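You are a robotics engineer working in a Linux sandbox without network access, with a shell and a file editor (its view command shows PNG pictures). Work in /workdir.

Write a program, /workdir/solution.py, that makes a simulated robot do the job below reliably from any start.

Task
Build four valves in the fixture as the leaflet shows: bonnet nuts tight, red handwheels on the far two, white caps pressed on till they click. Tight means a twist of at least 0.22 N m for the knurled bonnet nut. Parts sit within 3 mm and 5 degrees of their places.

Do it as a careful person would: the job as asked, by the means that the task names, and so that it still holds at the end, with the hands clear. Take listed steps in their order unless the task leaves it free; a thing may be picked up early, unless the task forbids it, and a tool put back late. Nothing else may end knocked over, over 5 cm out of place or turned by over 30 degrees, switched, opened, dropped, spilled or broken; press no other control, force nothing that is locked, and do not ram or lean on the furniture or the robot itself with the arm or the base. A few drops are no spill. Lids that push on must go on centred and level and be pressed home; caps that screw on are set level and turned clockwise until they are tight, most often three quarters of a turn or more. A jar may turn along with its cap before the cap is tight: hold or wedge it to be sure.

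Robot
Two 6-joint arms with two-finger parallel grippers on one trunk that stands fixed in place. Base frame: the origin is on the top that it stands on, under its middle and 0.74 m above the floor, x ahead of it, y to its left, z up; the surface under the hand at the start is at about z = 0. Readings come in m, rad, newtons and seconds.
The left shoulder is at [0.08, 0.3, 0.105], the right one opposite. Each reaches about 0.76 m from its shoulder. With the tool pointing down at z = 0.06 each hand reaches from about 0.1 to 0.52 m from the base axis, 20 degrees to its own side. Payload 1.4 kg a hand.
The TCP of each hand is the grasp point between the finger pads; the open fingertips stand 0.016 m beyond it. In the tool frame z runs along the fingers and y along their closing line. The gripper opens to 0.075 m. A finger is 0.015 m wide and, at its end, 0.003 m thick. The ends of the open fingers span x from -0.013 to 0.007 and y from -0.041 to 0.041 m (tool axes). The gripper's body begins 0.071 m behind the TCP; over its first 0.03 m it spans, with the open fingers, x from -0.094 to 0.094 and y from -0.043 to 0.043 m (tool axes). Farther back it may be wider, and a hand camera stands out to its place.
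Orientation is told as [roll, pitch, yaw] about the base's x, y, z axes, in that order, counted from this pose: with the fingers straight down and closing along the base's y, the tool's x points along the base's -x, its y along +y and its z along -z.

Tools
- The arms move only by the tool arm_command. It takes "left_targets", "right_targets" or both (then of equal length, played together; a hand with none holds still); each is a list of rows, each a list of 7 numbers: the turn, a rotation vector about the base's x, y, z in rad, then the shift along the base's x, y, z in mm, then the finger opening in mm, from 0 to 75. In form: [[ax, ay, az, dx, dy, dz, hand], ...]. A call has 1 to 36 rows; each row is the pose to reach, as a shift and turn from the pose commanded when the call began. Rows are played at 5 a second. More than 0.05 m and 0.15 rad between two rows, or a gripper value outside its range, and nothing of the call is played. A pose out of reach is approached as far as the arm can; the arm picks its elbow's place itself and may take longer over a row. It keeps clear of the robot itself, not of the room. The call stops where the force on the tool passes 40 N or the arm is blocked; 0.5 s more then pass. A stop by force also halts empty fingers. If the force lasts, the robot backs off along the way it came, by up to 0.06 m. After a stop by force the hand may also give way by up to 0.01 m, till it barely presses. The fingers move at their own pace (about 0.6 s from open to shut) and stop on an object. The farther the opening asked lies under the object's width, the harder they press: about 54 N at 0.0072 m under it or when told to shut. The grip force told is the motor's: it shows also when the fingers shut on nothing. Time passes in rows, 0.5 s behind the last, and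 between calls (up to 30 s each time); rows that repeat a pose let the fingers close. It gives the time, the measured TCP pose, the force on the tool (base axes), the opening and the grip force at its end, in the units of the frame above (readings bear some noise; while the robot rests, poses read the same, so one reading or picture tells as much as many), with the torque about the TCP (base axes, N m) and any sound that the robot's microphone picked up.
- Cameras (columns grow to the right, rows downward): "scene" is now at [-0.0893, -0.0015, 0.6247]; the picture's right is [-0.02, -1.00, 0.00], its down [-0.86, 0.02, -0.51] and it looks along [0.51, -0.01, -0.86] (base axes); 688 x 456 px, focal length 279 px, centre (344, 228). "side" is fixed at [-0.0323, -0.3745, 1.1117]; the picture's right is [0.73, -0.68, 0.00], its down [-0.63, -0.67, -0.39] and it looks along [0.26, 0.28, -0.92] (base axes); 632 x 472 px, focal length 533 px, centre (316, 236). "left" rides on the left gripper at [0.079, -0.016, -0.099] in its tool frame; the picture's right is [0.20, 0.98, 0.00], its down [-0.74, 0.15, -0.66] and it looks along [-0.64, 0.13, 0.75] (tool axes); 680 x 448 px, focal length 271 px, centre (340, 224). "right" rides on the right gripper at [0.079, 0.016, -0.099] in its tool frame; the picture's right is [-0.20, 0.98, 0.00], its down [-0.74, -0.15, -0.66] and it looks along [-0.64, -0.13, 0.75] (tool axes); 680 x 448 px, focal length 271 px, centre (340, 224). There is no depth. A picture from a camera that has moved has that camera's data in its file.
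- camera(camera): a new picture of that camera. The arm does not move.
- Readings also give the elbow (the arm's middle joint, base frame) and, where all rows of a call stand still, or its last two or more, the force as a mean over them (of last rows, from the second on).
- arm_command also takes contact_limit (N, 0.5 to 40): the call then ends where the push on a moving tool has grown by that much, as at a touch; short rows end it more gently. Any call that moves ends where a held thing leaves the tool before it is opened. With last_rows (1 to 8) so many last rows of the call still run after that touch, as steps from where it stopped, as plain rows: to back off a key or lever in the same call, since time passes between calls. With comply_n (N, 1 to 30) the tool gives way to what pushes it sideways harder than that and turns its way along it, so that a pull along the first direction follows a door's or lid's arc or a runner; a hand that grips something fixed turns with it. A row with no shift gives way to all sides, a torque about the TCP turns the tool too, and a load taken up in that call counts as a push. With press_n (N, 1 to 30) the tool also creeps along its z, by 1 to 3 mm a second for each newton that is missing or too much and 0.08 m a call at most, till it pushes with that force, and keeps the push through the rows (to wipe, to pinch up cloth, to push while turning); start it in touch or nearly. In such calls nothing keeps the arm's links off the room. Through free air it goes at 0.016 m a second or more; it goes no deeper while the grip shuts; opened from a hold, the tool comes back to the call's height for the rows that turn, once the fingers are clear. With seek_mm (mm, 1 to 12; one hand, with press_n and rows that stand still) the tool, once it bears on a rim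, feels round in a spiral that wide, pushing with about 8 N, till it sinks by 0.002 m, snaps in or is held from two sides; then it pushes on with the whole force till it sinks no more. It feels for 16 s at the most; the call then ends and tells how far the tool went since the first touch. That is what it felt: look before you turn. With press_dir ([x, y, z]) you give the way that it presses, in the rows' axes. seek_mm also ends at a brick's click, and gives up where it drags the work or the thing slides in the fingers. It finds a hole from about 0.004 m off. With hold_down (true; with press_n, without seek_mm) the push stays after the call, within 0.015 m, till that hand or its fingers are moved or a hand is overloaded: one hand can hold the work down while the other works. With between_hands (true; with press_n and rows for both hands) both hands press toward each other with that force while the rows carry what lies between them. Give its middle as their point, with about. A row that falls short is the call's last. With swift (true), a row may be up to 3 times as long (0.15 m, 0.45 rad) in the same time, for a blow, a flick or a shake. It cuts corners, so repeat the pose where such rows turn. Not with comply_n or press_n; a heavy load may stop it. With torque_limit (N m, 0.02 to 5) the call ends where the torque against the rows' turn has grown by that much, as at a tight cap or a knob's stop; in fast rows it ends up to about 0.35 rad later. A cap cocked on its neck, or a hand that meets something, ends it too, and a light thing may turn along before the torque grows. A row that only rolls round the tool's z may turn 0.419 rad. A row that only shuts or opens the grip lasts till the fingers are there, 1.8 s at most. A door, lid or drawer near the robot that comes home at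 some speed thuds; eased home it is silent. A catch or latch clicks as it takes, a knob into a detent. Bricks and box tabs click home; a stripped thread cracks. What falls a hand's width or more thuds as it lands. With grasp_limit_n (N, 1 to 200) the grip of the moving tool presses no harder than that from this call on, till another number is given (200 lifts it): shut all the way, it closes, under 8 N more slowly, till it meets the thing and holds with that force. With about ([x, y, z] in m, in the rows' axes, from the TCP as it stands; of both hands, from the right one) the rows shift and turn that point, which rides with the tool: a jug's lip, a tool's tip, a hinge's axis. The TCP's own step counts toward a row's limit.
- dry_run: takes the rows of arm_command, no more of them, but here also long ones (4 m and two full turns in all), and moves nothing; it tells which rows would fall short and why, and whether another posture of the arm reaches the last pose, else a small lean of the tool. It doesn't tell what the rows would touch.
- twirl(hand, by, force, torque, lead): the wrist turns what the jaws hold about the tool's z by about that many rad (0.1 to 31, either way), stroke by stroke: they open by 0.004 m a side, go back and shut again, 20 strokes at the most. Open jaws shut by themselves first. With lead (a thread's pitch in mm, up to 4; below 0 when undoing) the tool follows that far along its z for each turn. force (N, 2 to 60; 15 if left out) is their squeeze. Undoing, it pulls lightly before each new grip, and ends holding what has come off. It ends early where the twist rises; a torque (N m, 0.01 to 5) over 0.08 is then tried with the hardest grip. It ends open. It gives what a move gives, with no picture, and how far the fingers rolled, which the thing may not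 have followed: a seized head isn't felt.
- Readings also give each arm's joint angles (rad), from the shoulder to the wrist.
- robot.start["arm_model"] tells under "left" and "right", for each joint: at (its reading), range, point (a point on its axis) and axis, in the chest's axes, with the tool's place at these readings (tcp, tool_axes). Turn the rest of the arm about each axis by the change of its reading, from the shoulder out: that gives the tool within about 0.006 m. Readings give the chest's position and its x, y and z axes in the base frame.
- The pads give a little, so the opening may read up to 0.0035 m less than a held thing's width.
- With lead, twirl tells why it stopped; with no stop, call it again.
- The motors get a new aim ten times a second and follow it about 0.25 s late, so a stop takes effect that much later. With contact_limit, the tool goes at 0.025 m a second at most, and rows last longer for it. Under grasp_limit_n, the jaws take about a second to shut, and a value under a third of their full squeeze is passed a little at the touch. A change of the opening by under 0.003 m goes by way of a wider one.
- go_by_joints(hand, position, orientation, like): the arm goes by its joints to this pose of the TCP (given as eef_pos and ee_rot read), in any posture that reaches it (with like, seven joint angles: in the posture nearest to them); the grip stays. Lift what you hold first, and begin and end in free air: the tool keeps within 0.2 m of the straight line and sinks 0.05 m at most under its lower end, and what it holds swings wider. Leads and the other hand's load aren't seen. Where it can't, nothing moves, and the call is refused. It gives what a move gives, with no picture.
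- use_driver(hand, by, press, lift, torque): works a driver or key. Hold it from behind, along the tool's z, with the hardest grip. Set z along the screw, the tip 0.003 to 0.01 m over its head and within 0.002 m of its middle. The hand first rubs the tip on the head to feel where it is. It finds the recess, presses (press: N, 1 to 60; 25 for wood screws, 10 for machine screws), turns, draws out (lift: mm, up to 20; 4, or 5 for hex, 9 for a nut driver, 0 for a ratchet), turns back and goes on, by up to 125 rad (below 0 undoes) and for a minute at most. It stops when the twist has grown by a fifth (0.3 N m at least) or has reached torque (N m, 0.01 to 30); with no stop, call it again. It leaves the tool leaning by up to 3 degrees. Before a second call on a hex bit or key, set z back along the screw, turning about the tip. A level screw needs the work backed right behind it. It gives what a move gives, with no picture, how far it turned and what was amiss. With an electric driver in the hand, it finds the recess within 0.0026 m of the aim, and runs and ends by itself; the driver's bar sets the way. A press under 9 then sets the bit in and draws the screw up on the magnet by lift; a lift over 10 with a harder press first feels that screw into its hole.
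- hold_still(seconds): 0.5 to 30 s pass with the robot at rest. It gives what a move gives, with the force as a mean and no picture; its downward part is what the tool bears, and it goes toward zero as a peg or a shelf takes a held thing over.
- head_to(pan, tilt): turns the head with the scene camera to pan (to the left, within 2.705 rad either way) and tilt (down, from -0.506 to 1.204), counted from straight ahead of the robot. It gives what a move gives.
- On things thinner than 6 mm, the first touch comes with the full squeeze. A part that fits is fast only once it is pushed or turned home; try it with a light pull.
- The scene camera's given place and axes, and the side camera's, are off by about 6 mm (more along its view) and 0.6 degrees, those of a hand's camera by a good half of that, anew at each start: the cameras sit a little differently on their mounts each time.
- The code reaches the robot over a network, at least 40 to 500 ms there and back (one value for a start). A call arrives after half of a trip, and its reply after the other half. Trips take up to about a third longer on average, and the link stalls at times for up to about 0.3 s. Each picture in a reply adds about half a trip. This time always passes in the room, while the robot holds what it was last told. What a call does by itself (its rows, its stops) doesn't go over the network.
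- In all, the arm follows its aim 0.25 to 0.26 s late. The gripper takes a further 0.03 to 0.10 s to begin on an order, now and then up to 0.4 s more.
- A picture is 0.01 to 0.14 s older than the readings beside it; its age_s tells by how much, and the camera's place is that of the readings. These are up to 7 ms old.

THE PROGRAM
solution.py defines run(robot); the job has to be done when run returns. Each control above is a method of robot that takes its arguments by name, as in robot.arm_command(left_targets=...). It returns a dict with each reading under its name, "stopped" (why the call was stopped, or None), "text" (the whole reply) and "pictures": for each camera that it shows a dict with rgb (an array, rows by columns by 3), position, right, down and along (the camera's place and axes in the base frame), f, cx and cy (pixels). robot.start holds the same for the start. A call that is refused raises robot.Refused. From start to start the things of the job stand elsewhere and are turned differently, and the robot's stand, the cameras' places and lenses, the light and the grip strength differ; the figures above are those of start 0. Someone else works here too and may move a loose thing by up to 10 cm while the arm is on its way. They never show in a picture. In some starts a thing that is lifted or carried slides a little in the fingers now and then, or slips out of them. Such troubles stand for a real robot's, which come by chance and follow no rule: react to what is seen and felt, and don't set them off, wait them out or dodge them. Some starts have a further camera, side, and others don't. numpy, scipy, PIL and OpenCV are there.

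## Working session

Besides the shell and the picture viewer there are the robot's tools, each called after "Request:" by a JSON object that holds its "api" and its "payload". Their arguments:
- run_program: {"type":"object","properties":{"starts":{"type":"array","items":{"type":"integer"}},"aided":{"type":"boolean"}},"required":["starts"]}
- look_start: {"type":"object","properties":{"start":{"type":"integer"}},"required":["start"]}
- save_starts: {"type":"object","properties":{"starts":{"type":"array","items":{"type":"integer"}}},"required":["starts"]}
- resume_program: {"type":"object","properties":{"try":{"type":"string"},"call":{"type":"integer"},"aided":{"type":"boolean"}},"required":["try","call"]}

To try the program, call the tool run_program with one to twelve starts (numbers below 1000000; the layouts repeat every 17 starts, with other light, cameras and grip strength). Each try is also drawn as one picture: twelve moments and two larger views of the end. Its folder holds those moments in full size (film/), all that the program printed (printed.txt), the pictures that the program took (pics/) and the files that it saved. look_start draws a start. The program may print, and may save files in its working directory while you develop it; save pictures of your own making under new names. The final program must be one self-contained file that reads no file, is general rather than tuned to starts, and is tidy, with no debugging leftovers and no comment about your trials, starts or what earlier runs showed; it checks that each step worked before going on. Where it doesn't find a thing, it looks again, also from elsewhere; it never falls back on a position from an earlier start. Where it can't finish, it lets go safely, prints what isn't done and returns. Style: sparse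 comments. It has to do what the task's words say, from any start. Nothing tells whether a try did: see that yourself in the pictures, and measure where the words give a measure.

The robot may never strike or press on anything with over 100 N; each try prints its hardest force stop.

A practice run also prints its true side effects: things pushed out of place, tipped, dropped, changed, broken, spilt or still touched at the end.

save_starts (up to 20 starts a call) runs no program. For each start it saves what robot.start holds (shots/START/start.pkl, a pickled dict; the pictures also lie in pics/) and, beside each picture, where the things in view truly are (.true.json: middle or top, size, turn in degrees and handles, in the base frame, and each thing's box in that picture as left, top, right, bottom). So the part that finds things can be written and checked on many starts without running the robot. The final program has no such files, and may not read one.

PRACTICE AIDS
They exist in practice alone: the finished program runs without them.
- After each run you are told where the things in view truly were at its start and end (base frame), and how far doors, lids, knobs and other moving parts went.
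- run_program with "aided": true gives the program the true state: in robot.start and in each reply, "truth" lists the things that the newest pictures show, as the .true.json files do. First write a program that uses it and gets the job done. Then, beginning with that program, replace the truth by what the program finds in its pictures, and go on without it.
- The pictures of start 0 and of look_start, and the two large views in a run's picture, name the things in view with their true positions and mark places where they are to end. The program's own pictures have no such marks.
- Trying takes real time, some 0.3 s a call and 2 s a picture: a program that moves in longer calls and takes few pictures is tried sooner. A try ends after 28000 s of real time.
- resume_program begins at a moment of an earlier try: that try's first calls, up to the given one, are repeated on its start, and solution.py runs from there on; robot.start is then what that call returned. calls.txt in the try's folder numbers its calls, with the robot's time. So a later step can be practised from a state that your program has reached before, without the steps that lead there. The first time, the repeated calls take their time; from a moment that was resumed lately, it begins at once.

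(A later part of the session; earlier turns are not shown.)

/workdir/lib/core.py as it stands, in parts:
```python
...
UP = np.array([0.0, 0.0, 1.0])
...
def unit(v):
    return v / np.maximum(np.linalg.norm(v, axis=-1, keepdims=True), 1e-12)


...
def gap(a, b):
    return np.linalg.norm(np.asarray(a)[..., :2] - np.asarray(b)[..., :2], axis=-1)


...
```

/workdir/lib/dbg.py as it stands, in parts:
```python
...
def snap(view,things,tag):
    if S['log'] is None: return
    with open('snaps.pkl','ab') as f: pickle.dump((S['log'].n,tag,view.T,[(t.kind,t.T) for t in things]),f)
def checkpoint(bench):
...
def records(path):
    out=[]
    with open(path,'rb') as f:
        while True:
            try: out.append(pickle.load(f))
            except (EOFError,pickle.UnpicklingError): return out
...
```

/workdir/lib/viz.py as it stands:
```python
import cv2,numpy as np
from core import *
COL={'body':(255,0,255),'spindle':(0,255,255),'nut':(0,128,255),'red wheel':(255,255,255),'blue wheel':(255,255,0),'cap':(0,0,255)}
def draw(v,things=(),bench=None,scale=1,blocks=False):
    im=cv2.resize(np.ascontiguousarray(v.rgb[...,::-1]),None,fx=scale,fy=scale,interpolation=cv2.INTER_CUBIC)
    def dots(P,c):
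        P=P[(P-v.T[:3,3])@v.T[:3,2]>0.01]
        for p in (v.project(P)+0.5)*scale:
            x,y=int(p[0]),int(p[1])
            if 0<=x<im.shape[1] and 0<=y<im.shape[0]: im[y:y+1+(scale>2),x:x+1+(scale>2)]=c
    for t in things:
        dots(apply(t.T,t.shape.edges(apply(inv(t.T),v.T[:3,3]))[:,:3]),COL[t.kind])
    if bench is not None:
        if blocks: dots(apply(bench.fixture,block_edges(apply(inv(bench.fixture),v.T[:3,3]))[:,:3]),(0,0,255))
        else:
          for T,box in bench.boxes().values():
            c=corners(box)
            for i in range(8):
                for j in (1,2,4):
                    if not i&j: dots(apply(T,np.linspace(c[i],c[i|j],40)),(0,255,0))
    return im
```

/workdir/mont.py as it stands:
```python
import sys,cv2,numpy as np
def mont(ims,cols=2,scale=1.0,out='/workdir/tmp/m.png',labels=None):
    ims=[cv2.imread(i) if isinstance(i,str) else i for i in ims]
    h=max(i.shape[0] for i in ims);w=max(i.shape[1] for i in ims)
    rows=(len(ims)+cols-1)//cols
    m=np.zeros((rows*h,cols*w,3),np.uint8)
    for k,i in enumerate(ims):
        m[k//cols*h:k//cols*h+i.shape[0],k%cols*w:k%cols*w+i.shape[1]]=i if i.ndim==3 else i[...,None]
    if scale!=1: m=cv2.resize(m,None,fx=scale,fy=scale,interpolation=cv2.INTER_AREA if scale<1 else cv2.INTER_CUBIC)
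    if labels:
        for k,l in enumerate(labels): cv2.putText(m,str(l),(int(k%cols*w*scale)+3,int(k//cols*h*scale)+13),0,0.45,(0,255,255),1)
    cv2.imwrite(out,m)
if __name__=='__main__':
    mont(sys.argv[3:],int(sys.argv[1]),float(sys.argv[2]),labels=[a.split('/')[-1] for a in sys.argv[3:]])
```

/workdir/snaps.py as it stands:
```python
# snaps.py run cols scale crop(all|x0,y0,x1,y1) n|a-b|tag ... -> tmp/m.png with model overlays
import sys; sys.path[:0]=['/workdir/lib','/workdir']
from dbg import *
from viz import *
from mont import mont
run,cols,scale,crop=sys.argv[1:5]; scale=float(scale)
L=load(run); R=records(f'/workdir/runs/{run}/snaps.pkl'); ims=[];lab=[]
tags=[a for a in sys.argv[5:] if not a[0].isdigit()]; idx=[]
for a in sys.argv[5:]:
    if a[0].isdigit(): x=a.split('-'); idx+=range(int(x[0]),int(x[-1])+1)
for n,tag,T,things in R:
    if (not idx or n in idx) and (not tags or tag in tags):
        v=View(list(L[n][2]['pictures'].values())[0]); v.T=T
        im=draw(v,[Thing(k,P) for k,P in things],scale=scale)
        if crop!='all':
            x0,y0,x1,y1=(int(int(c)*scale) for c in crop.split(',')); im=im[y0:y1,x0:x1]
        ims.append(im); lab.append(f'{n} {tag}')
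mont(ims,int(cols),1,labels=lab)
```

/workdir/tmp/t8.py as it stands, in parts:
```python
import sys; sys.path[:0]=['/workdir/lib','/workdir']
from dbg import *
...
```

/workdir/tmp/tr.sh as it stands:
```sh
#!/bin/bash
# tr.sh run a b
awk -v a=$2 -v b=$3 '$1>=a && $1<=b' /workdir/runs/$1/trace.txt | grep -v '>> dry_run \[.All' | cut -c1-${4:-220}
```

View /workdir/tmp/m.png

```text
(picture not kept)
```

```bash
cd /workdir; tmp/tr.sh 015_start12 264 338 | grep -vE 'dry_run|sink|sight' | cut -c1-150;tmp/tr.sh 015_start12 684 740 | grep -vE 'dry_run|sink|sight' | cut -c1-150; python3 snaps.py 015_start12 5 1.4 220,50,480,260 268-280 326-332 684-740
```

```text
264 mounted spindle 3 [0.16 -0.20 0.20] 0.00 0.79 103
264 FETCH left spindle [558.7 281.7 31.9]
266 hover spindle True spindle [558.7 281.7 31.9] [0.8 -4.7 1.2] 0.98 0.00
267 plan 1 [356.0 -2.9 43.3] lean 0.31 tilt 0.00
269 close look [0.32 0.41 -0.51] 0.63 0.81
271 grip 11.70 [-0.57 -0.26 0.73] [-0.03 0.90 -0.73 -0.47 -0.07 -0.13]
272 held [0.51 -0.13 -0.22] 0.42 0.01 0.89
275 hold 0.04 0.20  [0.24 -0.01 0.13] [0.00 0.00 -0.00]
275 TROUBLE the spindle has turned in the fingers
280 hold 0.05 0.12  [-0.17 -0.06 -0.13] [0.00 0.00 -0.00]
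284 FETCH left spindle [121.9 13.0 32.0]
287 hover spindle True spindle [121.9 13.0 32.0] [-4.4 7.1 1.1] 1.08 0.00
289 plan 1 [356.0 -2.9 43.3] lean 0.21 tilt 0.00
291 close look [-0.21 -0.11 -0.27] 0.83 0.87
293 grip 11.70 [0.77 -0.61 0.15] [-1.32 0.07 0.48 -0.77 -0.06 -0.15]
294 held [-0.15 -0.07 -0.01] 0.82 0.01 0.76
298 hold 0.57 0.72  [-0.06 -0.04 0.25] [0.00 -0.00 -0.00]
298 mounted body 1 [-0.97 -0.42 0.02] 0.00 0.57 116
300 aligned 0 [0.00 0.00 0.00] [0.1 -0.1 23.7]
304 sunk [0.13 -1.84 -0.61]
307 mounted spindle 1 [-1.06 -1.23 0.17] 0.00 0.64 84
307 FETCH left nut [117.2 -73.2 8.8]
310 hover nut True nut [117.2 -73.2 8.8] [-2.0 -4.7 1.0] 1.16 0.00
312 plan 2 [260.8 107.8 63.0] lean 0.21 tilt 0.00
314 close look [-0.66 0.70 0.30] 1.11 0.85
316 grip 36.30 [0.61 -0.04 -1.11] [-1.38 0.44 0.11 -0.77 -0.00 0.16]
317 held [-0.13 0.08 0.19] 1.30 0.00 0.92
320    >> arm_command ['stopped in row 10 (left hand): the held thing left the tool; the commanded pose is now the measured one']
320 TROUBLE the nut slipped out of the fingers
326 FETCH left nut [165.5 47.2 11.9]
328 hover nut True nut [165.5 47.2 11.9] [-0.62 -0.39 -0.07] 0.99 0.00
329 plan 2 [260.8 107.8 63.0] lean 0.21 tilt 0.00
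331 close look [-1.7 -0.5 16.9] 19.74 0.60
331 TROUBLE the nut lies the other way round
337 FETCH right nut [217.2 -425.3 8.9]
684 FETCH right nut [161.6 -98.7 17.8]
686 hover nut False nut [161.6 -98.7 17.8] [0.00 0.00 0.00] 1.06 1.57
686 TROUBLE the part is not where it was seen
692 FETCH left nut [134.3 -102.5 10.1]
696 hover nut True nut [134.3 -102.5 10.1] [-1.32 -0.43 2.46] 1.02 0.00
698 plan 0 [356.8 107.1 63.0] lean 0.21 tilt 0.00
700 close look [2.4 0.2 17.5] 21.00 0.57
700 TROUBLE the nut lies the other way round
706 FETCH right nut [135.4 -102.7 12.0]
710 hover nut True nut [135.4 -102.7 12.0] [-3.03 0.14 -0.41] 1.05 0.00
711 plan 0 [356.8 107.1 63.0] lean 0.41 tilt 0.00
713 close look [-1.7 1.1 17.6] 20.14 0.77
713 TROUBLE the nut lies the other way round
720 FETCH left nut [133.7 -102.8 9.9]
724 hover nut True nut [133.7 -102.8 9.9] [-4.9 -1.3 -0.3] 0.86 3.14
724 TROUBLE no way to get at the nut
730 FETCH left nut [134.7 -103.3 11.5]
733 hover nut True nut [134.7 -103.3 11.5] [-3.02 0.37 1.21] 0.99 0.00
735 plan 0 [356.8 107.1 63.0] lean 0.21 tilt 0.00
737 close look [2.3 -0.2 17.7] 21.38 0.61
737 TROUBLE the nut lies the other way round
```

View /workdir/tmp/m.png

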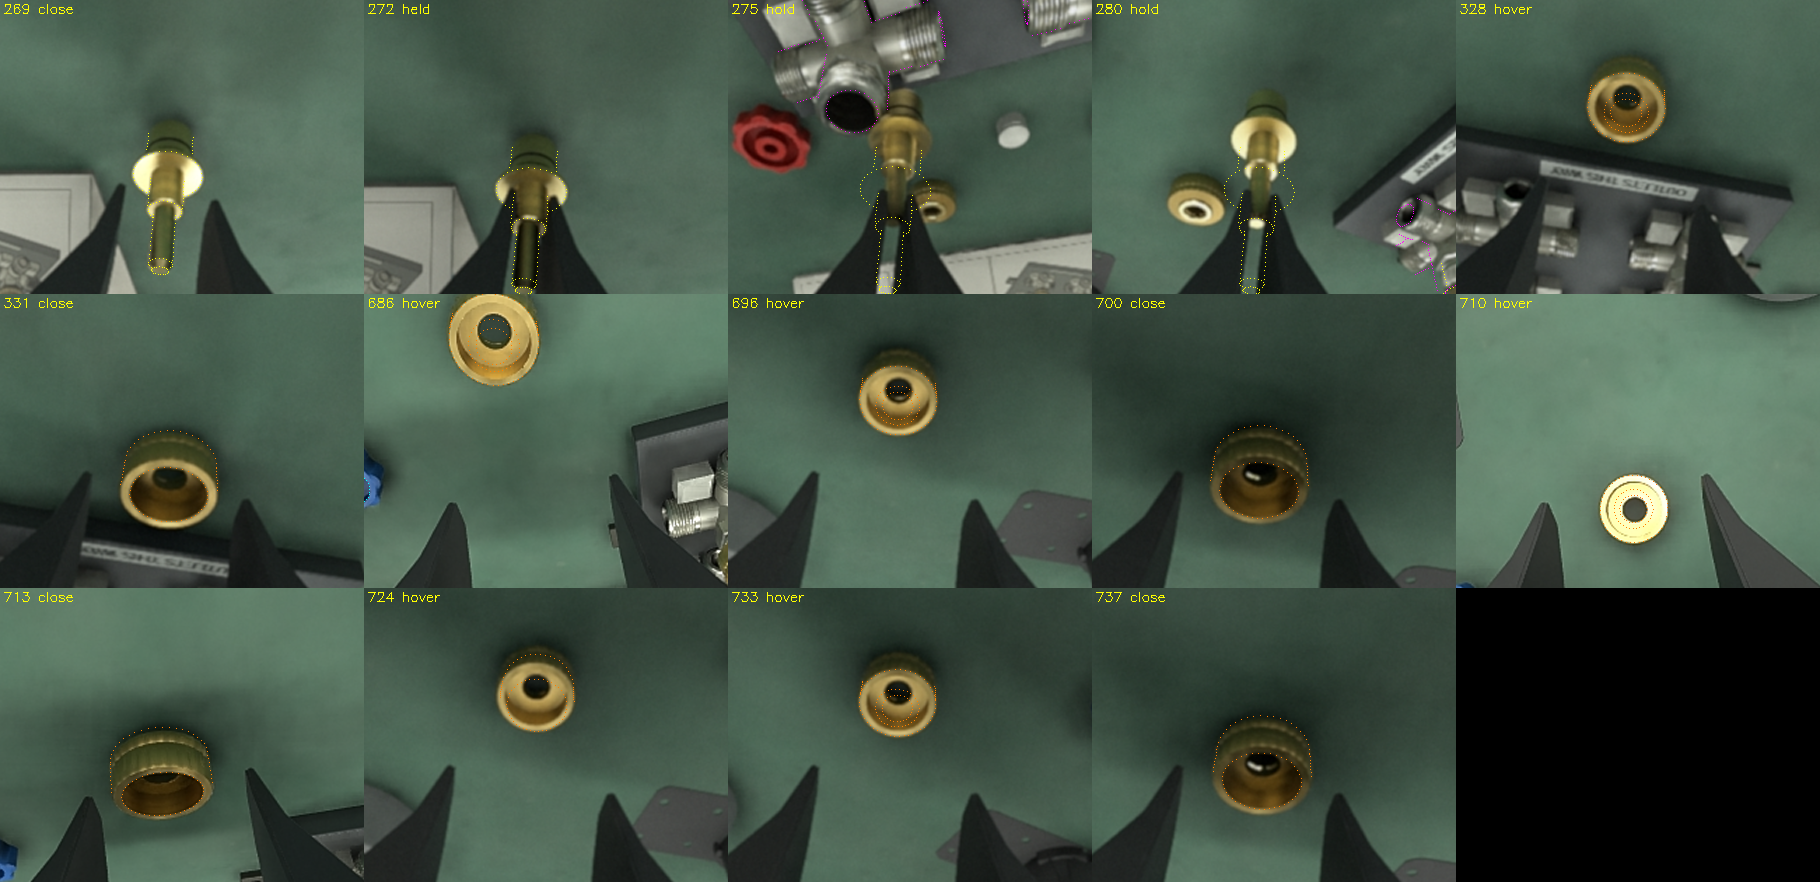

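```bash
cd /workdir
python3 - <<'E'
import re,glob,collections
import numpy as np
for f in sorted(glob.glob('/workdir/runs/015_*/trace.txt'),key=lambda s:int(re.findall(r'start(\d+)',s)[0])):
    out=[];cur=None
    for l in open(f):
        m=re.match(r'(\d+) (FETCH|FASTEN) (\w+) (\w+)',l)
        if m: cur=[m[3][0]+':'+m[4][:3]+('*' if m[2]=='FASTEN' else ''),0,int(m[1])]; out.append(cur)
        if ' aligned ' in l: cur[1]+=1
    print(f.split('/')[3],' '.join(f'{a}{b}' for a,b,c in out if '*' not in a))
E
tmp/tr.sh 015_start16 258 400 | grep -vE 'dry_run|sink ' | cut -c1-110 | awk '/aligned/{printf "%s  ",$0;next}{print}'
```

```text
015_start0 r:bod0 r:bod1 r:bod1 r:bod0 r:bod1 S:bod0 r:bod0 r:bod0 r:bod1 r:spi1 r:spi1 l:spi1 l:spi1 l:nut9 r:nut1 r:nut20 r:nut11 r:nut5 r:red0 r:red1 r:red0 r:red1 r:blu1 r:blu1 l:cap1 l:cap1 l:cap1 l:cap0 r:cap1
015_start1 l:bod1 l:bod1 l:bod1 r:bod1 l:spi1 l:spi1 l:spi1 l:spi1 l:nut1 r:nut8 r:nut1 l:nut3 l:red1 r:red1 r:blu1 r:blu1 l:cap1 l:cap1 l:cap1 l:cap1
015_start2 r:bod1 r:bod1 l:bod1 l:bod1 l:spi1 l:spi1 l:spi1 l:spi1 l:nut1 r:nut1 r:nut3 r:nut2 r:red1 r:red1 r:blu2 r:blu1 l:cap1 l:cap1 l:cap1 l:cap1
015_start3 l:bod1 l:bod1 l:bod1 r:bod0 r:bod1 l:spi1 l:spi1 l:spi1 l:spi0 l:spi0 l:spi0 l:spi0 l:spi0 l:spi0 S:spi0 r:spi0 l:spi0 r:spi0 S:spi0 S:spi0 r:spi0 r:spi0 r:spi0 S:spi0 S:spi0 S:spi0
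015_start4 l:bod1 l:bod0 l:bod0 l:bod0 l:bod1 l:bod1 l:bod0 l:bod0 l:bod0 S:bod0 S:bod0 S:bod0 S:bod0 S:bod0 S:bod0
015_start5 r:bod1 r:bod1 r:bod1 l:bod1 l:spi1 l:spi1 l:spi1 l:spi1 l:nut1 l:nut8 r:nut1 r:nut1 r:red1 l:red1 r:blu1 r:blu1 l:cap1 l:cap1 l:cap2 l:cap1 l:cap0 r:cap0 l:cap0 r:cap0 r:cap0 r:cap0 r:cap0 l:cap0 l:cap0 l:cap0 l:cap0 l:cap0 r:cap0 l:cap0 l:cap0 l:cap0 l:cap0 S:cap0 S:cap0 r:cap0 S:cap0 S:cap0 S:cap0 S:cap0
015_start7 l:bod1 r:bod1 l:bod1 r:bod0 l:bod1 l:spi1 l:spi1 l:spi1 l:spi1 r:nut10 r:nut1 l:nut1 l:nut3 l:red1 l:red3 r:blu1 r:blu7 l:cap1 l:cap1 l:cap1 l:cap1
015_start9 r:bod1 r:bod1 r:bod1 l:bod0 r:bod1 r:spi1 r:spi1 r:spi1 r:spi1 r:nut3 r:nut20 r:nut1 r:nut19 r:nut0 r:nut15 r:red1 r:red1 r:blu1 r:blu1 r:cap1 r:cap1 r:cap2 r:cap1
015_start10 l:bod1 r:bod1 r:bod1 r:bod0 r:bod0 r:bod0 r:bod0 r:bod0 r:bod0 r:bod0 r:bod1 r:spi1 r:spi1 r:spi0 r:spi1 r:spi0 l:spi0 l:spi0 l:spi0 l:spi0 l:spi0 l:spi0 S:spi0 S:spi0 S:spi0 S:spi0 S:spi0 S:spi0
015_start11 r:bod1 r:bod1 l:bod1 l:bod1 l:spi1 l:spi1 l:spi1 l:spi1 l:nut1 r:nut1 r:nut16 S:nut0 S:nut0 S:nut0 r:nut0 l:nut2 l:red1 r:red1 r:blu1 r:blu1 r:cap1 l:cap1 l:cap1 l:cap1
015_start12 l:bod1 l:bod1 r:bod1 l:bod0 l:bod1 l:spi1 l:spi1 l:spi1 l:spi0 l:spi1 l:nut0 l:nut0 r:nut1 r:nut13 r:nut1 r:nut0 r:nut0 l:nut0 r:nut0 l:nut0 l:nut0 r:nut0 r:nut0 l:nut0 l:nut0 S:nut0 S:nut0 S:nut0 S:nut0 S:nut0 S:nut0
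015_start16 l:bod1 r:bod1 r:bod1 r:bod1 l:spi1 r:spi1 r:spi1 r:spi1 r:nut20 r:nut5 r:nut2 r:nut1 r:nut7 r:red2 r:red1 r:blu1 r:blu0 r:blu2 l:cap1 r:cap1 r:cap2 r:cap1
258 sight None
258 mounted spindle 0 [0.42 1.11 -0.83] 0.00 0.90 119
258 FETCH right nut [378.4 -351.8 8.1]
260 hover nut True nut [378.4 -351.8 8.1] [2.15 0.63 0.47] 1.18 0.00
261 plan 3 [270.7 -204.4 63.0] lean 0.21 tilt 0.00
263 close look [0.38 1.00 0.18] -0.29 0.77
267 grip 35.80 [-0.06 -0.02 -1.10] [-0.17 0.22 0.42 -0.88 -0.04 -0.33]
268 held [1.00 -0.69 -0.21] -0.50 0.00 0.76
271 sight [-0.36 0.14 -0.35]
271 hold 0.65 0.73  [0.01 0.12 0.01] [-0.00 0.00 0.00]
271 mounted spindle 3 [-1.44 -0.79 -0.04] 0.00 0.58 53
277 aligned 0 [0.00 0.00 0.00] [-0.2 0.3 12.9]  279 sunk [2.8 1.2 8.0]
284 aligned 1 [0.00 0.00 0.00] [0.6 0.4 12.9]  286 sunk [3.2 1.7 7.9]
291 aligned 2 [0.00 0.00 0.00] [-0.9 -0.6 13.1]  293 sunk [2.6 0.4 7.6]
294 aligned 3 [0.00 0.00 0.00] [-0.3 -0.3 12.9]  296 sunk [2.4 0.1 7.9]
297 aligned 4 [0.00 0.00 0.00] [-0.5 -0.2 12.1]  299 sunk [0.5 0.1 7.8]
301 aligned 5 [-0.75 -0.25 0.00] [-0.3 0.1 14.0]  303 sunk [0.2 -0.3 7.9]
304 aligned 6 [-1.00 0.25 0.00] [-0.9 0.6 13.7]  306 sunk [1.6 0.7 8.0]
307 aligned 7 [-1.00 0.25 0.00] [-0.5 -0.1 14.0]  309 sunk [-0.2 -0.2 8.3]
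312 aligned 8 [-0.75 1.00 0.00] [-0.3 1.5 14.5]  314 sunk [6.2 2.2 7.3]
315 aligned 9 [-0.75 1.00 0.00] [-0.5 0.7 11.7]  317 sunk [-0.1 0.8 8.0]
318 aligned 10 [-1.50 0.00 0.00] [-1.3 0.4 13.2]  320 sunk [-0.2 0.7 8.1]
324 aligned 11 [-1.25 -0.75 0.00] [-1.5 -0.4 12.8]  326 sunk [-0.7 -0.5 7.8]
329 aligned 12 [0.75 -1.50 0.00] [0.8 -1.9 13.5]  331 sunk [1.1 -2.2 8.0]
333 aligned 13 [-1.75 0.50 0.00] [-1.3 0.2 13.3]  335 sunk [-1.3 0.5 7.9]
338 aligned 14 [-0.50 -1.75 0.00] [-0.1 -2.1 14.4]  340 sunk [0.2 -2.4 7.9]
345 aligned 15 [1.25 -1.00 0.00] [1.9 -0.9 13.8]  347 sunk [2.8 0.1 7.9]
349 aligned 16 [1.25 -1.00 0.00] [0.6 -0.9 13.7]  351 sunk [3.1 0.3 8.1]
354 aligned 17 [1.25 -1.00 0.00] [1.2 -1.2 12.8]  356 sunk [2.8 -0.4 8.0]
358 aligned 18 [1.25 -1.00 0.00] [1.2 -1.1 13.9]  360 sunk [2.8 0.2 8.0]
362 aligned 19 [1.25 -1.00 0.00] [1.3 -0.7 14.8]  364 sunk [6.0 -0.3 7.7]
365 TROUBLE the nut does not go into its seat
370 hold 0.65 0.76  [0.12 -0.13 -0.04] [-0.00 0.00 0.00]
376 FETCH right nut [278.0 -491.5 8.6]
379 hover nut True nut [278.0 -491.5 8.6] [1.16 -1.52 0.62] 1.21 0.00
380 plan 3 [270.7 -204.4 63.0] lean 0.21 tilt 0.00
382 close look [-0.77 -0.57 -0.11] 0.14 0.76
385 grip 35.20 [-0.24 0.52 -0.69] [-0.76 0.11 0.54 -0.88 -0.09 -0.52]
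386 held [-0.02 -0.36 0.29] 0.43 0.01 0.77
389 sight [-0.22 -0.11 -0.03]
389 hold 0.72 0.80  [-0.07 0.00 -0.15] [0.00 0.00 -0.00]
389 mounted spindle 3 [-0.00 -0.95 -0.01] 0.00 0.62 53
393 aligned 0 [0.00 0.00 0.00] [-0.4 -0.1 11.6]  395 sunk [1.6 -1.2 9.1]
400 aligned 1 [0.00 0.00 0.00] [-0.6 -0.5 12.5]  
```

```bash
cd /workdir; cat > tmp/n1.py <<'E'
import sys,re,glob; sys.path[:0]=['/workdir/lib','/workdir']
from dbg import *
from core import *
def vec(s): return [np.array([float(x) for x in m.split()]) for m in re.findall(r'\[([^\]]*)\]',s)]
kind=sys.argv[1]
for f in sorted(glob.glob(f'/workdir/runs/{sys.argv[2]}_*/trace.txt')):
    snaps={n:(T,th) for n,tag,T,th in records(f.replace('trace.txt','snaps.pkl')) if tag=='hold'}
    cur=None;out=[]
    for l in open(f):
        if re.match(r'(\d+) (FETCH|FASTEN)',l):
            cur=dict(a=[],s=[],n=int(l.split()[0])) if 'FETCH' in l and kind in l else None
            if cur: out.append(cur)
        if not cur: continue
        w=l.split()
        if w[1]=='held': cur['z']=float(l.split(']')[1].split()[0])
        if w[1]=='hold' and 'ray' not in cur:
            T,th=snaps[int(w[0])]; cur['ray']=unit(th[0][1][:3,3]+[0,0,.012]-T[:3,3])
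        if w[1]=='mounted' and 'm' not in cur: cur['m']=vec(l)[0]
        if w[1]=='aligned': cur['a'].append(vec(l)[1])
        if w[1]=='sunk': cur['s'].append(vec(l)[0])
    for c in out:
        if not c['s']: continue
        u=unit(c['ray']*[1,1,0]); v=np.cross(UP,u); s=np.array(c['s']); a=np.array(c['a']); bad=s[:,2]>5
        print(f.split('/')[3][4:],c['n'],'hops',len(s),'heldz %.1f'%c['z'],'tan %.2f'%(gap(c['ray'],(0,0))/-c['ray'][2]),'block %.1f'%np.median(s[bad,2]) if bad.any() else 'block  - ',
          'final z %.1f al %.1f %.1f  sunk %.1f %.1f'%(s[-1,2],a[-1]@u,a[-1]@v,s[-1]@u,s[-1]@v) if not bad[-1] else 'FAIL', ' guide %.1f %.1f'%(c['m']@u,c['m']@v), ' first %.1f %.1f -> %.1f %.1f'%(a[0]@u,a[0]@v,s[0]@u,s[0]@v))
E
python3 tmp/n1.py nut 015 | sort -k10,10 -n | column -t | cut -c1-170
```

```text
bash: column: command not found
```

```bash
cd /workdir; python3 tmp/n1.py nut 015 | sort -k10,10 -n | cut -c1-170
```

```text
start0 413 hops 1 heldz 0.5 tan 1.09 block  -  final z -1.4 al 0.2 -0.2  sunk 0.2 0.4  guide 0.3 -1.7  first 0.2 -0.2 -> 0.2 0.4
start1 259 hops 1 heldz -0.1 tan 1.16 block  -  final z 1.6 al 0.4 0.0  sunk 0.2 0.6  guide -1.0 -0.2  first 0.4 0.0 -> 0.2 0.6
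start1 422 hops 1 heldz 0.8 tan 1.11 block  -  final z 2.4 al -0.3 0.2  sunk 0.8 0.5  guide 0.1 0.6  first -0.3 0.2 -> 0.8 0.5
start11 243 hops 1 heldz 0.1 tan 1.12 block  -  final z -1.1 al 1.0 0.0  sunk 1.5 0.8  guide -0.4 0.5  first 1.0 0.0 -> 1.5 0.8
start11 307 hops 1 heldz 0.8 tan 1.12 block  -  final z -0.1 al -0.6 0.1  sunk -0.3 -0.6  guide -0.3 1.2  first -0.6 0.1 -> -0.3 -0.6
start12 337 hops 1 heldz -0.0 tan 1.14 block  -  final z 0.3 al -0.5 0.3  sunk -0.2 0.3  guide -0.0 0.0  first -0.5 0.3 -> -0.2 0.3
start12 601 hops 1 heldz 0.2 tan 1.38 block  -  final z -0.4 al -0.5 -0.0  sunk 0.1 -0.3  guide 0.5 0.7  first -0.5 -0.0 -> 0.1 -0.3
start16 529 hops 1 heldz -0.2 tan 1.10 block  -  final z -1.4 al 0.4 -0.3  sunk 1.7 0.2  guide -0.0 0.6  first 0.4 -0.3 -> 1.7 0.2
start2 251 hops 1 heldz 0.3 tan 1.10 block  -  final z -0.8 al -0.5 0.2  sunk 0.3 0.1  guide 1.6 -0.8  first -0.5 0.2 -> 0.3 0.1
start2 313 hops 1 heldz 0.2 tan 1.12 block  -  final z 1.8 al -0.6 0.2  sunk 0.1 0.7  guide -0.5 0.6  first -0.6 0.2 -> 0.1 0.7
start5 259 hops 1 heldz 0.3 tan 1.15 block  -  final z -0.1 al -0.2 -0.0  sunk 1.1 -0.5  guide -0.7 -0.2  first -0.2 -0.0 -> 1.1 -0.5
start5 419 hops 1 heldz 0.4 tan 1.17 block  -  final z -0.1 al 0.7 -0.1  sunk -0.9 0.2  guide -0.5 -0.7  first 0.7 -0.1 -> -0.9 0.2
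start5 487 hops 1 heldz -0.2 tan 1.13 block  -  final z -0.0 al 0.4 0.2  sunk 0.1 0.9  guide -0.4 -1.1  first 0.4 0.2 -> 0.1 0.9
start7 397 hops 1 heldz 0.1 tan 1.19 block  -  final z -0.0 al -0.1 0.3  sunk 0.9 -0.4  guide -1.5 1.1  first -0.1 0.3 -> 0.9 -0.4
start7 461 hops 1 heldz -0.5 tan 1.18 block  -  final z -0.6 al 0.3 -0.1  sunk -0.7 -0.2  guide 0.7 -0.8  first 0.3 -0.1 -> -0.7 -0.2
start9 473 hops 1 heldz 0.5 tan 1.22 block  -  final z -0.3 al -0.4 -0.5  sunk 0.2 0.4  guide 0.0 -1.8  first -0.4 -0.5 -> 0.2 0.4
start16 258 hops 20 heldz -0.5 tan 1.13 block 7.9 FAIL  guide -1.6 -0.3  first -0.1 0.3 -> 3.0 0.2
start1 487 hops 3 heldz -1.3 tan 0.96 block 8.1 final z -1.4 al -0.6 -0.2  sunk 0.3 -0.9  guide 0.1 0.1  first 0.2 0.2 -> 1.5 0.0
start0 721 hops 5 heldz -1.0 tan 1.14 block 8.2 final z -1.5 al 1.4 0.4  sunk 1.5 0.5  guide -1.8 -1.1  first 0.8 0.9 -> 0.2 0.2
start0 310 hops 9 heldz 0.3 tan 1.13 block 8.7 final z -1.2 al -0.7 -1.5  sunk 0.6 -2.3  guide -0.8 1.0  first -0.0 0.1 -> 0.3 0.1
start16 464 hops 2 heldz -0.0 tan 1.14 block 8.7 final z -0.3 al -0.7 -0.4  sunk 1.4 1.7  guide -0.8 -1.2  first -0.1 -0.4 -> 0.1 0.2
start0 603 hops 11 heldz 0.3 tan 1.12 block 8.9 final z 1.2 al -2.1 -0.3  sunk 0.1 -0.8  guide 0.8 0.8  first -0.2 0.6 -> 1.2 0.5
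start11 604 hops 2 heldz -0.5 tan 1.13 block 8.9 final z -1.3 al -0.3 0.1  sunk 1.0 0.0  guide -0.4 -0.7  first 0.1 0.2 -> -0.4 0.3
start9 700 hops 15 heldz 0.9 tan 1.43 block 9.1 final z 1.5 al -0.3 -0.5  sunk -0.7 -0.8  guide 1.4 -0.9  first -0.2 0.4 -> 0.8 0.5
start16 376 hops 5 heldz 0.4 tan 1.13 block 9.2 final z -0.3 al -0.2 -0.2  sunk 0.6 0.7  guide -0.3 -0.9  first -0.4 0.0 -> 1.1 -1.7
start2 379 hops 3 heldz -0.1 tan 1.05 block 9.2 final z -0.5 al 0.8 1.1  sunk 0.7 0.9  guide -1.4 0.1  first -1.0 -0.3 -> -0.3 -0.0
start7 287 hops 10 heldz 2.5 tan 1.14 block 9.3 final z -0.4 al -1.6 1.7  sunk -1.3 1.5  guide -0.2 0.5  first -0.4 0.2 -> -0.2 0.1
start0 478 hops 20 heldz 2.2 tan 1.12 block 9.5 FAIL  guide -0.4 -0.1  first 0.6 0.2 -> 1.1 0.0
start9 280 hops 3 heldz 0.3 tan 1.23 block 9.6 final z 0.1 al -0.0 -0.4  sunk -0.8 -0.1  guide 1.0 -0.9  first 0.3 0.2 -> 1.4 -0.1
start2 453 hops 2 heldz 0.2 tan 1.81 block 9.8 final z 1.6 al 0.5 0.1  sunk 2.6 1.6  guide -0.2 -1.1  first 0.2 -0.2 -> 2.0 -0.7
start11 375 hops 16 heldz 2.7 tan 1.09 block 10.0 final z 0.4 al -2.4 1.1  sunk -2.1 0.7  guide -0.3 0.5  first -0.2 -0.1 -> 0.0 0.0
start9 351 hops 20 heldz 0.5 tan 1.24 block 10.0 FAIL  guide 0.2 -1.6  first 0.1 0.3 -> 0.0 -0.2
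start16 594 hops 7 heldz 0.4 tan 1.10 block 10.1 final z 0.5 al -1.2 -0.7  sunk -2.5 -0.2  guide 1.0 0.9  first 0.3 -0.1 -> 0.9 0.3
start5 324 hops 8 heldz 1.1 tan 1.11 block 10.1 final z 0.6 al -1.0 -0.7  sunk -1.4 -0.3  guide 0.1 -1.2  first -0.4 0.2 -> 0.1 -0.2
start9 532 hops 19 heldz 1.7 tan 1.24 block 10.1 final z 0.9 al -2.6 -0.8  sunk -1.6 -0.4  guide 0.5 0.3  first -0.2 0.0 -> -0.6 -0.5
start1 323 hops 8 heldz 1.0 tan 1.16 block 11.0 final z 1.5 al -1.1 -0.7  sunk -1.2 -1.0  guide -0.6 -0.8  first 0.5 -0.1 -> 0.6 0.2
start12 475 hops 13 heldz 1.9 tan 1.18 block 11.0 final z 1.1 al -2.0 -0.8  sunk 0.1 -0.0  guide -1.5 -1.1  first -0.2 0.4 -> 0.1 0.4
start7 524 hops 3 heldz 0.0 tan 1.18 block 11.7 final z 2.0 al -0.1 0.8  sunk -0.3 1.1  guide -0.7 -1.2  first -0.2 0.1 -> -0.3 -0.3
```

```bash
cd /workdir; for r in "351 464" "700 800"; do tmp/tr.sh 015_start9 $r | grep -vE 'dry_run|sink |stroke' | cut -c1-110 | sed 's/ 0.00\]/]/' | awk '/aligned/{printf "%s  ",$0;next}{print}'; done; tmp/tr.sh 015_start9 366 385
```

```text
351 sight [-0.19 0.46 -0.61]
351 mounted nut 3 [-0.04 -0.40 -0.32] 0.00 0.77 81
351 FETCH right nut [340.1 -453.5 8.1]
353 hover nut True nut [340.1 -453.5 8.1] [0.18 0.33 0.11] 1.17 0.00
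354 plan 2 [258.4 -197.6 63.0] lean 0.21 tilt 0.00
356 close look [-1.77 0.99 1.17] 0.40 0.62
358 grip 36.00 [-0.15 0.52 0.34] [-0.45 0.25 0.38 -0.84 0.01 0.17]
359 held [0.26 0.10 0.08] 0.47 0.01 0.71
362 sight [-0.10 -0.34 -0.17]
362 hold 0.78 0.81  [-0.30 -0.07 -0.34] [0.00 0.01 -0.00]
362 mounted spindle 2 [0.72 -1.48 0.02] 0.00 0.93 85
365 aligned 0 [0.00 0.00] [0.0 0.3 13.3]  367 sunk [0.1 -0.2 9.9]
372 aligned 1 [-0.50 0.75] [0.1 1.2 13.4]  374 sunk [0.5 1.2 10.0]
376 aligned 2 [-1.00 0.25] [-1.1 0.4 14.0]  378 sunk [0.3 1.3 10.0]
379 aligned 3 [-1.00 0.00] [-1.3 0.1 13.5]  381 sunk [-0.1 1.2 10.1]
385 aligned 4 [-1.00 -0.25] [-0.9 -0.2 12.1]  387 sunk [-0.2 -0.4 9.9]
390 aligned 5 [-1.25 0.25] [-0.8 0.1 13.4]  392 sunk [0.4 0.7 10.0]
393 aligned 6 [-1.50 0.25] [-1.0 0.2 14.3]  395 sunk [0.7 1.0 10.1]
400 aligned 7 [-1.50 0.25] [-2.7 0.4 12.2]  402 sunk [-0.7 1.7 10.2]
404 aligned 8 [-1.50 0.00] [-1.8 0.1 13.4]  406 sunk [-0.8 0.9 10.2]
411 aligned 9 [1.25 -0.75] [2.4 -0.6 12.7]  413 sunk [2.9 -0.6 10.4]
414 aligned 10 [1.25 -0.75] [1.8 -1.1 13.0]  416 sunk [3.1 -0.2 10.2]
419 aligned 11 [1.00 -1.00] [1.2 -1.4 12.9]  421 sunk [1.8 -0.6 10.0]
424 aligned 12 [-1.50 -0.50] [-2.0 -0.3 13.0]  426 sunk [-0.4 0.1 9.9]
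428 aligned 13 [0.25 -1.50] [-0.4 -1.6 13.6]  430 sunk [1.3 -0.4 10.0]
431 aligned 14 [0.00 -1.75] [-0.1 -1.1 14.1]  433 sunk [0.5 0.7 10.0]
438 aligned 15 [0.00 -1.75] [-0.5 -2.2 12.5]  440 sunk [1.6 -2.1 10.1]
445 aligned 16 [-1.50 -0.75] [-2.3 -0.5 12.4]  447 sunk [-0.8 -0.2 9.9]
451 aligned 17 [-0.25 -1.75] [0.0 -2.3 12.9]  453 sunk [2.5 -1.1 10.1]
455 aligned 18 [-0.25 -1.75] [0.3 -1.9 14.0]  457 sunk [2.3 -0.3 9.9]
461 aligned 19 [-0.25 -1.75] [-0.5 -1.4 12.9]  463 sunk [0.3 -1.8 9.8]
464 TROUBLE the nut does not go into its seat
700 FETCH right nut [437.7 -629.3 9.2]
702 hover nut True nut [437.7 -629.3 9.2] [0.75 1.05 -0.29] 1.22 0.00
703 plan 0 [354.4 -197.7 63.0] lean 0.31 tilt 0.00
705 close look [0.14 -0.56 1.13] 1.00 0.79
707 grip 36.00 [-0.85 -0.01 1.75] [-0.68 0.89 -0.62 -0.57 -0.06 -0.11]
708 held [-0.88 0.85 -0.12] 0.88 0.01 0.84
711 sight [0.51 -1.16 -0.50]
711 hold 0.63 0.73  [0.20 -0.06 -0.04] [-0.00 0.00]
711 mounted spindle 0 [1.63 -0.32 0.06] 0.00 0.91 77
715 aligned 0 [0.00 0.00] [-0.3 0.3 13.1]  717 sunk [0.6 0.8 9.3]
719 aligned 1 [-0.25 -0.25] [-0.2 -0.0 12.7]  721 sunk [2.1 0.5 9.2]
722 aligned 2 [-0.25 -0.25] [-0.2 -0.8 12.3]  724 sunk [1.2 0.7 9.3]
729 aligned 3 [-0.25 -0.25] [-0.8 -0.9 12.4]  731 sunk [0.9 -0.7 9.1]
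733 aligned 4 [-0.50 -0.25] [-0.9 -0.6 14.1]  735 sunk [0.9 0.2 9.1]
738 aligned 5 [-0.50 -0.25] [-0.1 -0.4 12.8]  740 sunk [0.7 0.6 9.0]
741 aligned 6 [-0.75 -0.25] [-1.3 -0.4 13.2]  743 sunk [0.6 0.8 8.9]
744 aligned 7 [-0.75 -0.25] [-0.9 0.1 14.0]  746 sunk [0.5 0.5 9.2]
748 aligned 8 [-0.75 -0.25] [-0.8 -0.3 14.3]  750 sunk [0.9 0.3 9.2]
754 aligned 9 [-0.75 -0.25] [-0.8 0.3 11.9]  756 sunk [0.6 0.8 9.0]
757 aligned 10 [-0.75 -0.25] [-0.6 0.1 12.1]  759 sunk [0.5 0.9 9.1]
760 aligned 11 [-0.75 -0.25] [-1.3 0.1 12.3]  762 sunk [0.0 0.4 9.3]
765 aligned 12 [-0.75 -0.75] [-0.8 -0.6 13.8]  767 sunk [0.6 0.2 8.9]
768 aligned 13 [-0.75 -0.75] [-0.5 -0.9 14.5]  770 sunk [0.2 0.4 9.0]
775 aligned 14 [-0.75 -0.75] [-0.1 -0.6 13.6]  779 sunk [-0.39 -1.01 1.46]
782 sight [0.58 0.93 0.90]
782 mounted nut 0 [0.39 0.22 -0.25] 0.00 0.81 88
782 FASTEN right nut [354.8 -197.4 71.8]
784 sight [0.31 -0.79 0.21]
366 sink 18.09 [-1.4 -0.8 5.3] [3.5 3.2 6.7]
367 sink 17.88 [-1.0 -0.5 8.3] [1.0 0.9 7.0]
367 sunk [0.1 -0.2 9.9]
372 aligned 1 [-0.50 0.75 0.00] [0.1 1.2 13.4]
373 sink 18.08 [0.1 -0.3 3.4] [1.4 1.5 4.1]
374 sink 17.98 [0.1 -0.4 6.6] [1.6 0.5 6.9]
374 sunk [0.5 1.2 10.0]
376 aligned 2 [-1.00 0.25 0.00] [-1.1 0.4 14.0]
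377 sink 18.08 [-1.09 0.12 2.80] [-0.70 -0.70 2.40]
378 sink 17.98 [-1.0 -0.1 6.6] [1.0 1.2 6.4]
378 sunk [0.3 1.3 10.0]
379 aligned 3 [-1.00 0.00 0.00] [-1.3 0.1 13.5]
380 sink 18.27 [-1.60 0.03 2.00] [3.7 1.0 5.3]
381 sink 18.07 [-1.4 -0.2 5.0] [0.5 0.8 5.1]
381 sunk [-0.1 1.2 10.1]
385 aligned 4 [-1.00 -0.25 0.00] [-0.9 -0.2 12.1]
```

```bash
cd /workdir; F='dry_run|sink |stroke|sight'; tmp/tr.sh 015_start11 579 606 | grep -vE "$F"; echo; tmp/tr.sh 015_start0 72 90 | grep -vE "$F";  tmp/tr.sh 015_start0 143 160 | grep -vE "$F"; tmp/tr.sh 015_start0 176 205 | grep -vE "$F"; tmp/tr.sh 015_start0 809 860 | grep -vE "$F|aligned|sunk"; tmp/tr.sh 015_start0 976 1001 | grep -vE "$F"; echo; tmp/tr.sh 015_start9 689 694 | grep -vE "$F"; python3 snaps.py 015_start0 5 0.9 140,20,560,320 144-148 184-205 810-812 839-850 977-990
```

```text
579 FETCH right nut [517.7 -9.6 10.0]
581 hover nut True nut [517.7 -9.6 10.0] [3.11 -2.52 1.43] 1.07 0.00
582 plan 0 [367.5 105.5 63.0] lean 0.31 tilt 0.00
584 close look [-1.22 -2.02 0.49] 2.90 0.63
587 grip 35.20 [0.27 0.48 1.41] [0.56 1.04 -0.92 -0.48 0.02 -0.05]
588 held [-1.17 -0.31 -0.43] 2.48 0.00 0.69
591 hold 0.69 0.72  [0.10 -0.13 0.20] [-0.00 0.00 0.00]
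591 mounted spindle 0 [-0.66 -0.34 -0.06] 0.00 0.83 85
593 TROUBLE the way is out of reach
598 hold 0.72 0.79  [-0.07 0.01 -0.01] [-0.00 -0.00 0.00]
604 FETCH left nut [139.9 -0.8 9.0]

72 FETCH right body [559.9 -410.6 25.5]
74 hover body True body [559.9 -410.6 25.5] [3.2 -1.0 -0.5] 0.98 0.01
75 plan 3 [277.2 -100.4 26.6] lean 0.31 tilt 0.00
77 close look [-2.13 -0.15 1.36] 13.27 0.67
79 grip 27.90 [-0.01 -0.04 -0.23] [-0.24 0.82 -0.64 -0.55 -0.07 -0.34]
80 held [-0.37 0.78 0.13] 13.39 0.01 0.69
82    >> arm_command ['stopped in row 8 (right hand): the held thing left the tool; the commanded pose is now the measured one']
82 TROUBLE the body slipped out of the fingers
88 FETCH right body [207.8 -227.6 26.6]
143 mounted body 3 [-0.25 0.02 1.15] 0.00 0.80 183
143 FETCH right body [514.4 15.5 25.5]
145 hover body True body [514.4 15.5 25.5] [18.8 12.3 3.5] 0.73 2.35
146 plan None [149.3 100.5 36.2] lean 0.41 tilt 2.35
148 close look [-7.4 -6.5 0.4] 38.63 0.35
148 TROUBLE the body is not between the fingers
154 FETCH right body [518.5 17.5 25.0]
156 hover body True body [518.5 17.5 25.0] [0.0 3.5 1.6] 1.00 0.00
157 plan 2 [278.5 9.6 26.6] lean 0.41 tilt 0.00
159 close look [-4.9 -2.5 1.8] 15.30 0.82
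176 mounted body 2 [-0.60 1.30 -0.73] 0.00 0.71 131
176 FETCH SEARCH body []
183 FETCH right body [538.7 -451.8 25.5]
185 hover body False body [538.7 -451.8 25.5] [0.00 0.00 0.00] 0.17 0.00
185 TROUBLE the part is not where it was seen
191 FETCH right body [592.8 -484.5 27.3]
193 hover body False body [592.8 -484.5 27.3] [0.00 0.00 0.00] 0.70 0.00
193 TROUBLE the part is not where it was seen
199 FETCH right body [547.1 -455.0 28.2]
201 hover body True body [547.1 -455.0 28.2] [-1.21 2.29 -3.19] 0.97 0.00
202 plan 0 [374.5 8.5 26.6] lean 0.31 tilt 0.00
204 close look [-0.74 0.56 0.88] 12.84 0.76
809 mounted nut 0 [0.11 -0.53 -0.53] 0.00 0.69 69
809 FETCH right red wheel [508.1 -161.3 9.2]
811 hover red wheel True red wheel [508.1 -161.3 9.2] [-10.2 -1.9 -6.8] 1.21 0.00
811 TROUBLE no way to get at the red wheel
817 FETCH right red wheel [422.5 -565.5 8.3]
819 hover red wheel True red wheel [422.5 -565.5 8.3] [4.3 -0.8 2.1] 1.21 0.00
820 plan 1 [373.2 -101.5 83.2] lean 0.21 tilt 0.00
822 close look [-0.14 0.55 0.15] 3.64 0.92
824 grip 43.80 [-0.55 0.49 -0.17] [-0.68 0.69 -0.30 -0.60 -0.13 -0.91]
825 held [0.16 0.35 0.08] 3.72 0.01 0.87
828 hold 0.99 1.00  [-0.75 0.04 -0.29] [-0.00 0.00 0.00]
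828 mounted spindle 1 [-0.78 -0.19 -0.02] 0.00 0.75 33
838 mounted red wheel 1 [-0.57 0.37 0.94] 0.00 0.93 86
838 FETCH right red wheel [497.9 -163.2 2.4]
838 PUSH
840 hover red wheel True red wheel [497.9 -163.2 2.4] [9.0 1.3 6.3] 1.24 0.00
851 FETCH right red wheel [453.1 -197.3 8.4]
853 hover red wheel True red wheel [453.1 -197.3 8.4] [0.26 0.22 0.81] 1.22 0.00
854 plan 0 [374.5 8.5 83.2] lean 0.21 tilt 0.00
856 close look [-0.49 0.18 -0.89] 1.41 0.90
859 grip 44.70 [0.14 -0.93 -1.76] [0.23 0.49 0.04 -0.61 -0.17 -1.56]
860 held [0.24 -0.30 -0.13] 1.27 0.01 0.88
977 mounted cap 3 [0.22 0.08 1.40] 0.00 0.98 43
977 FETCH left cap [148.3 288.6 7.1]
981 hover cap True cap [148.3 288.6 7.1] [-0.44 1.39 0.49] 1.23 0.00
984 plan None [140.0 0.0 0.0] lean -0.21 tilt 0.00
986 close look [0.63 -0.16 0.47] 0.86 0.93
988 grip 15.90 [0.56 -0.16 -0.38] [0.15 -0.28 0.98 -0.47 -0.09 0.39]
989 held [-0.62 -0.37 -0.15] 0.72 0.00 1.00
993 hold 1.00 1.00  [-0.04 -0.03 0.02] [-0.00 -0.00 -0.00]
1000 FETCH right cap [141.5 -2.1 7.2]

689 mounted nut 1 [0.63 0.05 -1.09] 0.00 0.70 74
689 FETCH right nut [481.5 -676.0 9.0]
691 hover nut True nut [481.5 -676.0 9.0] [-0.58 -0.40 -0.48] 1.18 0.00
692 plan None [160.0 -20.0 0.0] lean 0.50 tilt 0.00
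694 close look [-0.16 -0.50 0.16] -0.32 0.00
694 TROUBLE the nut is not between the fingers
```

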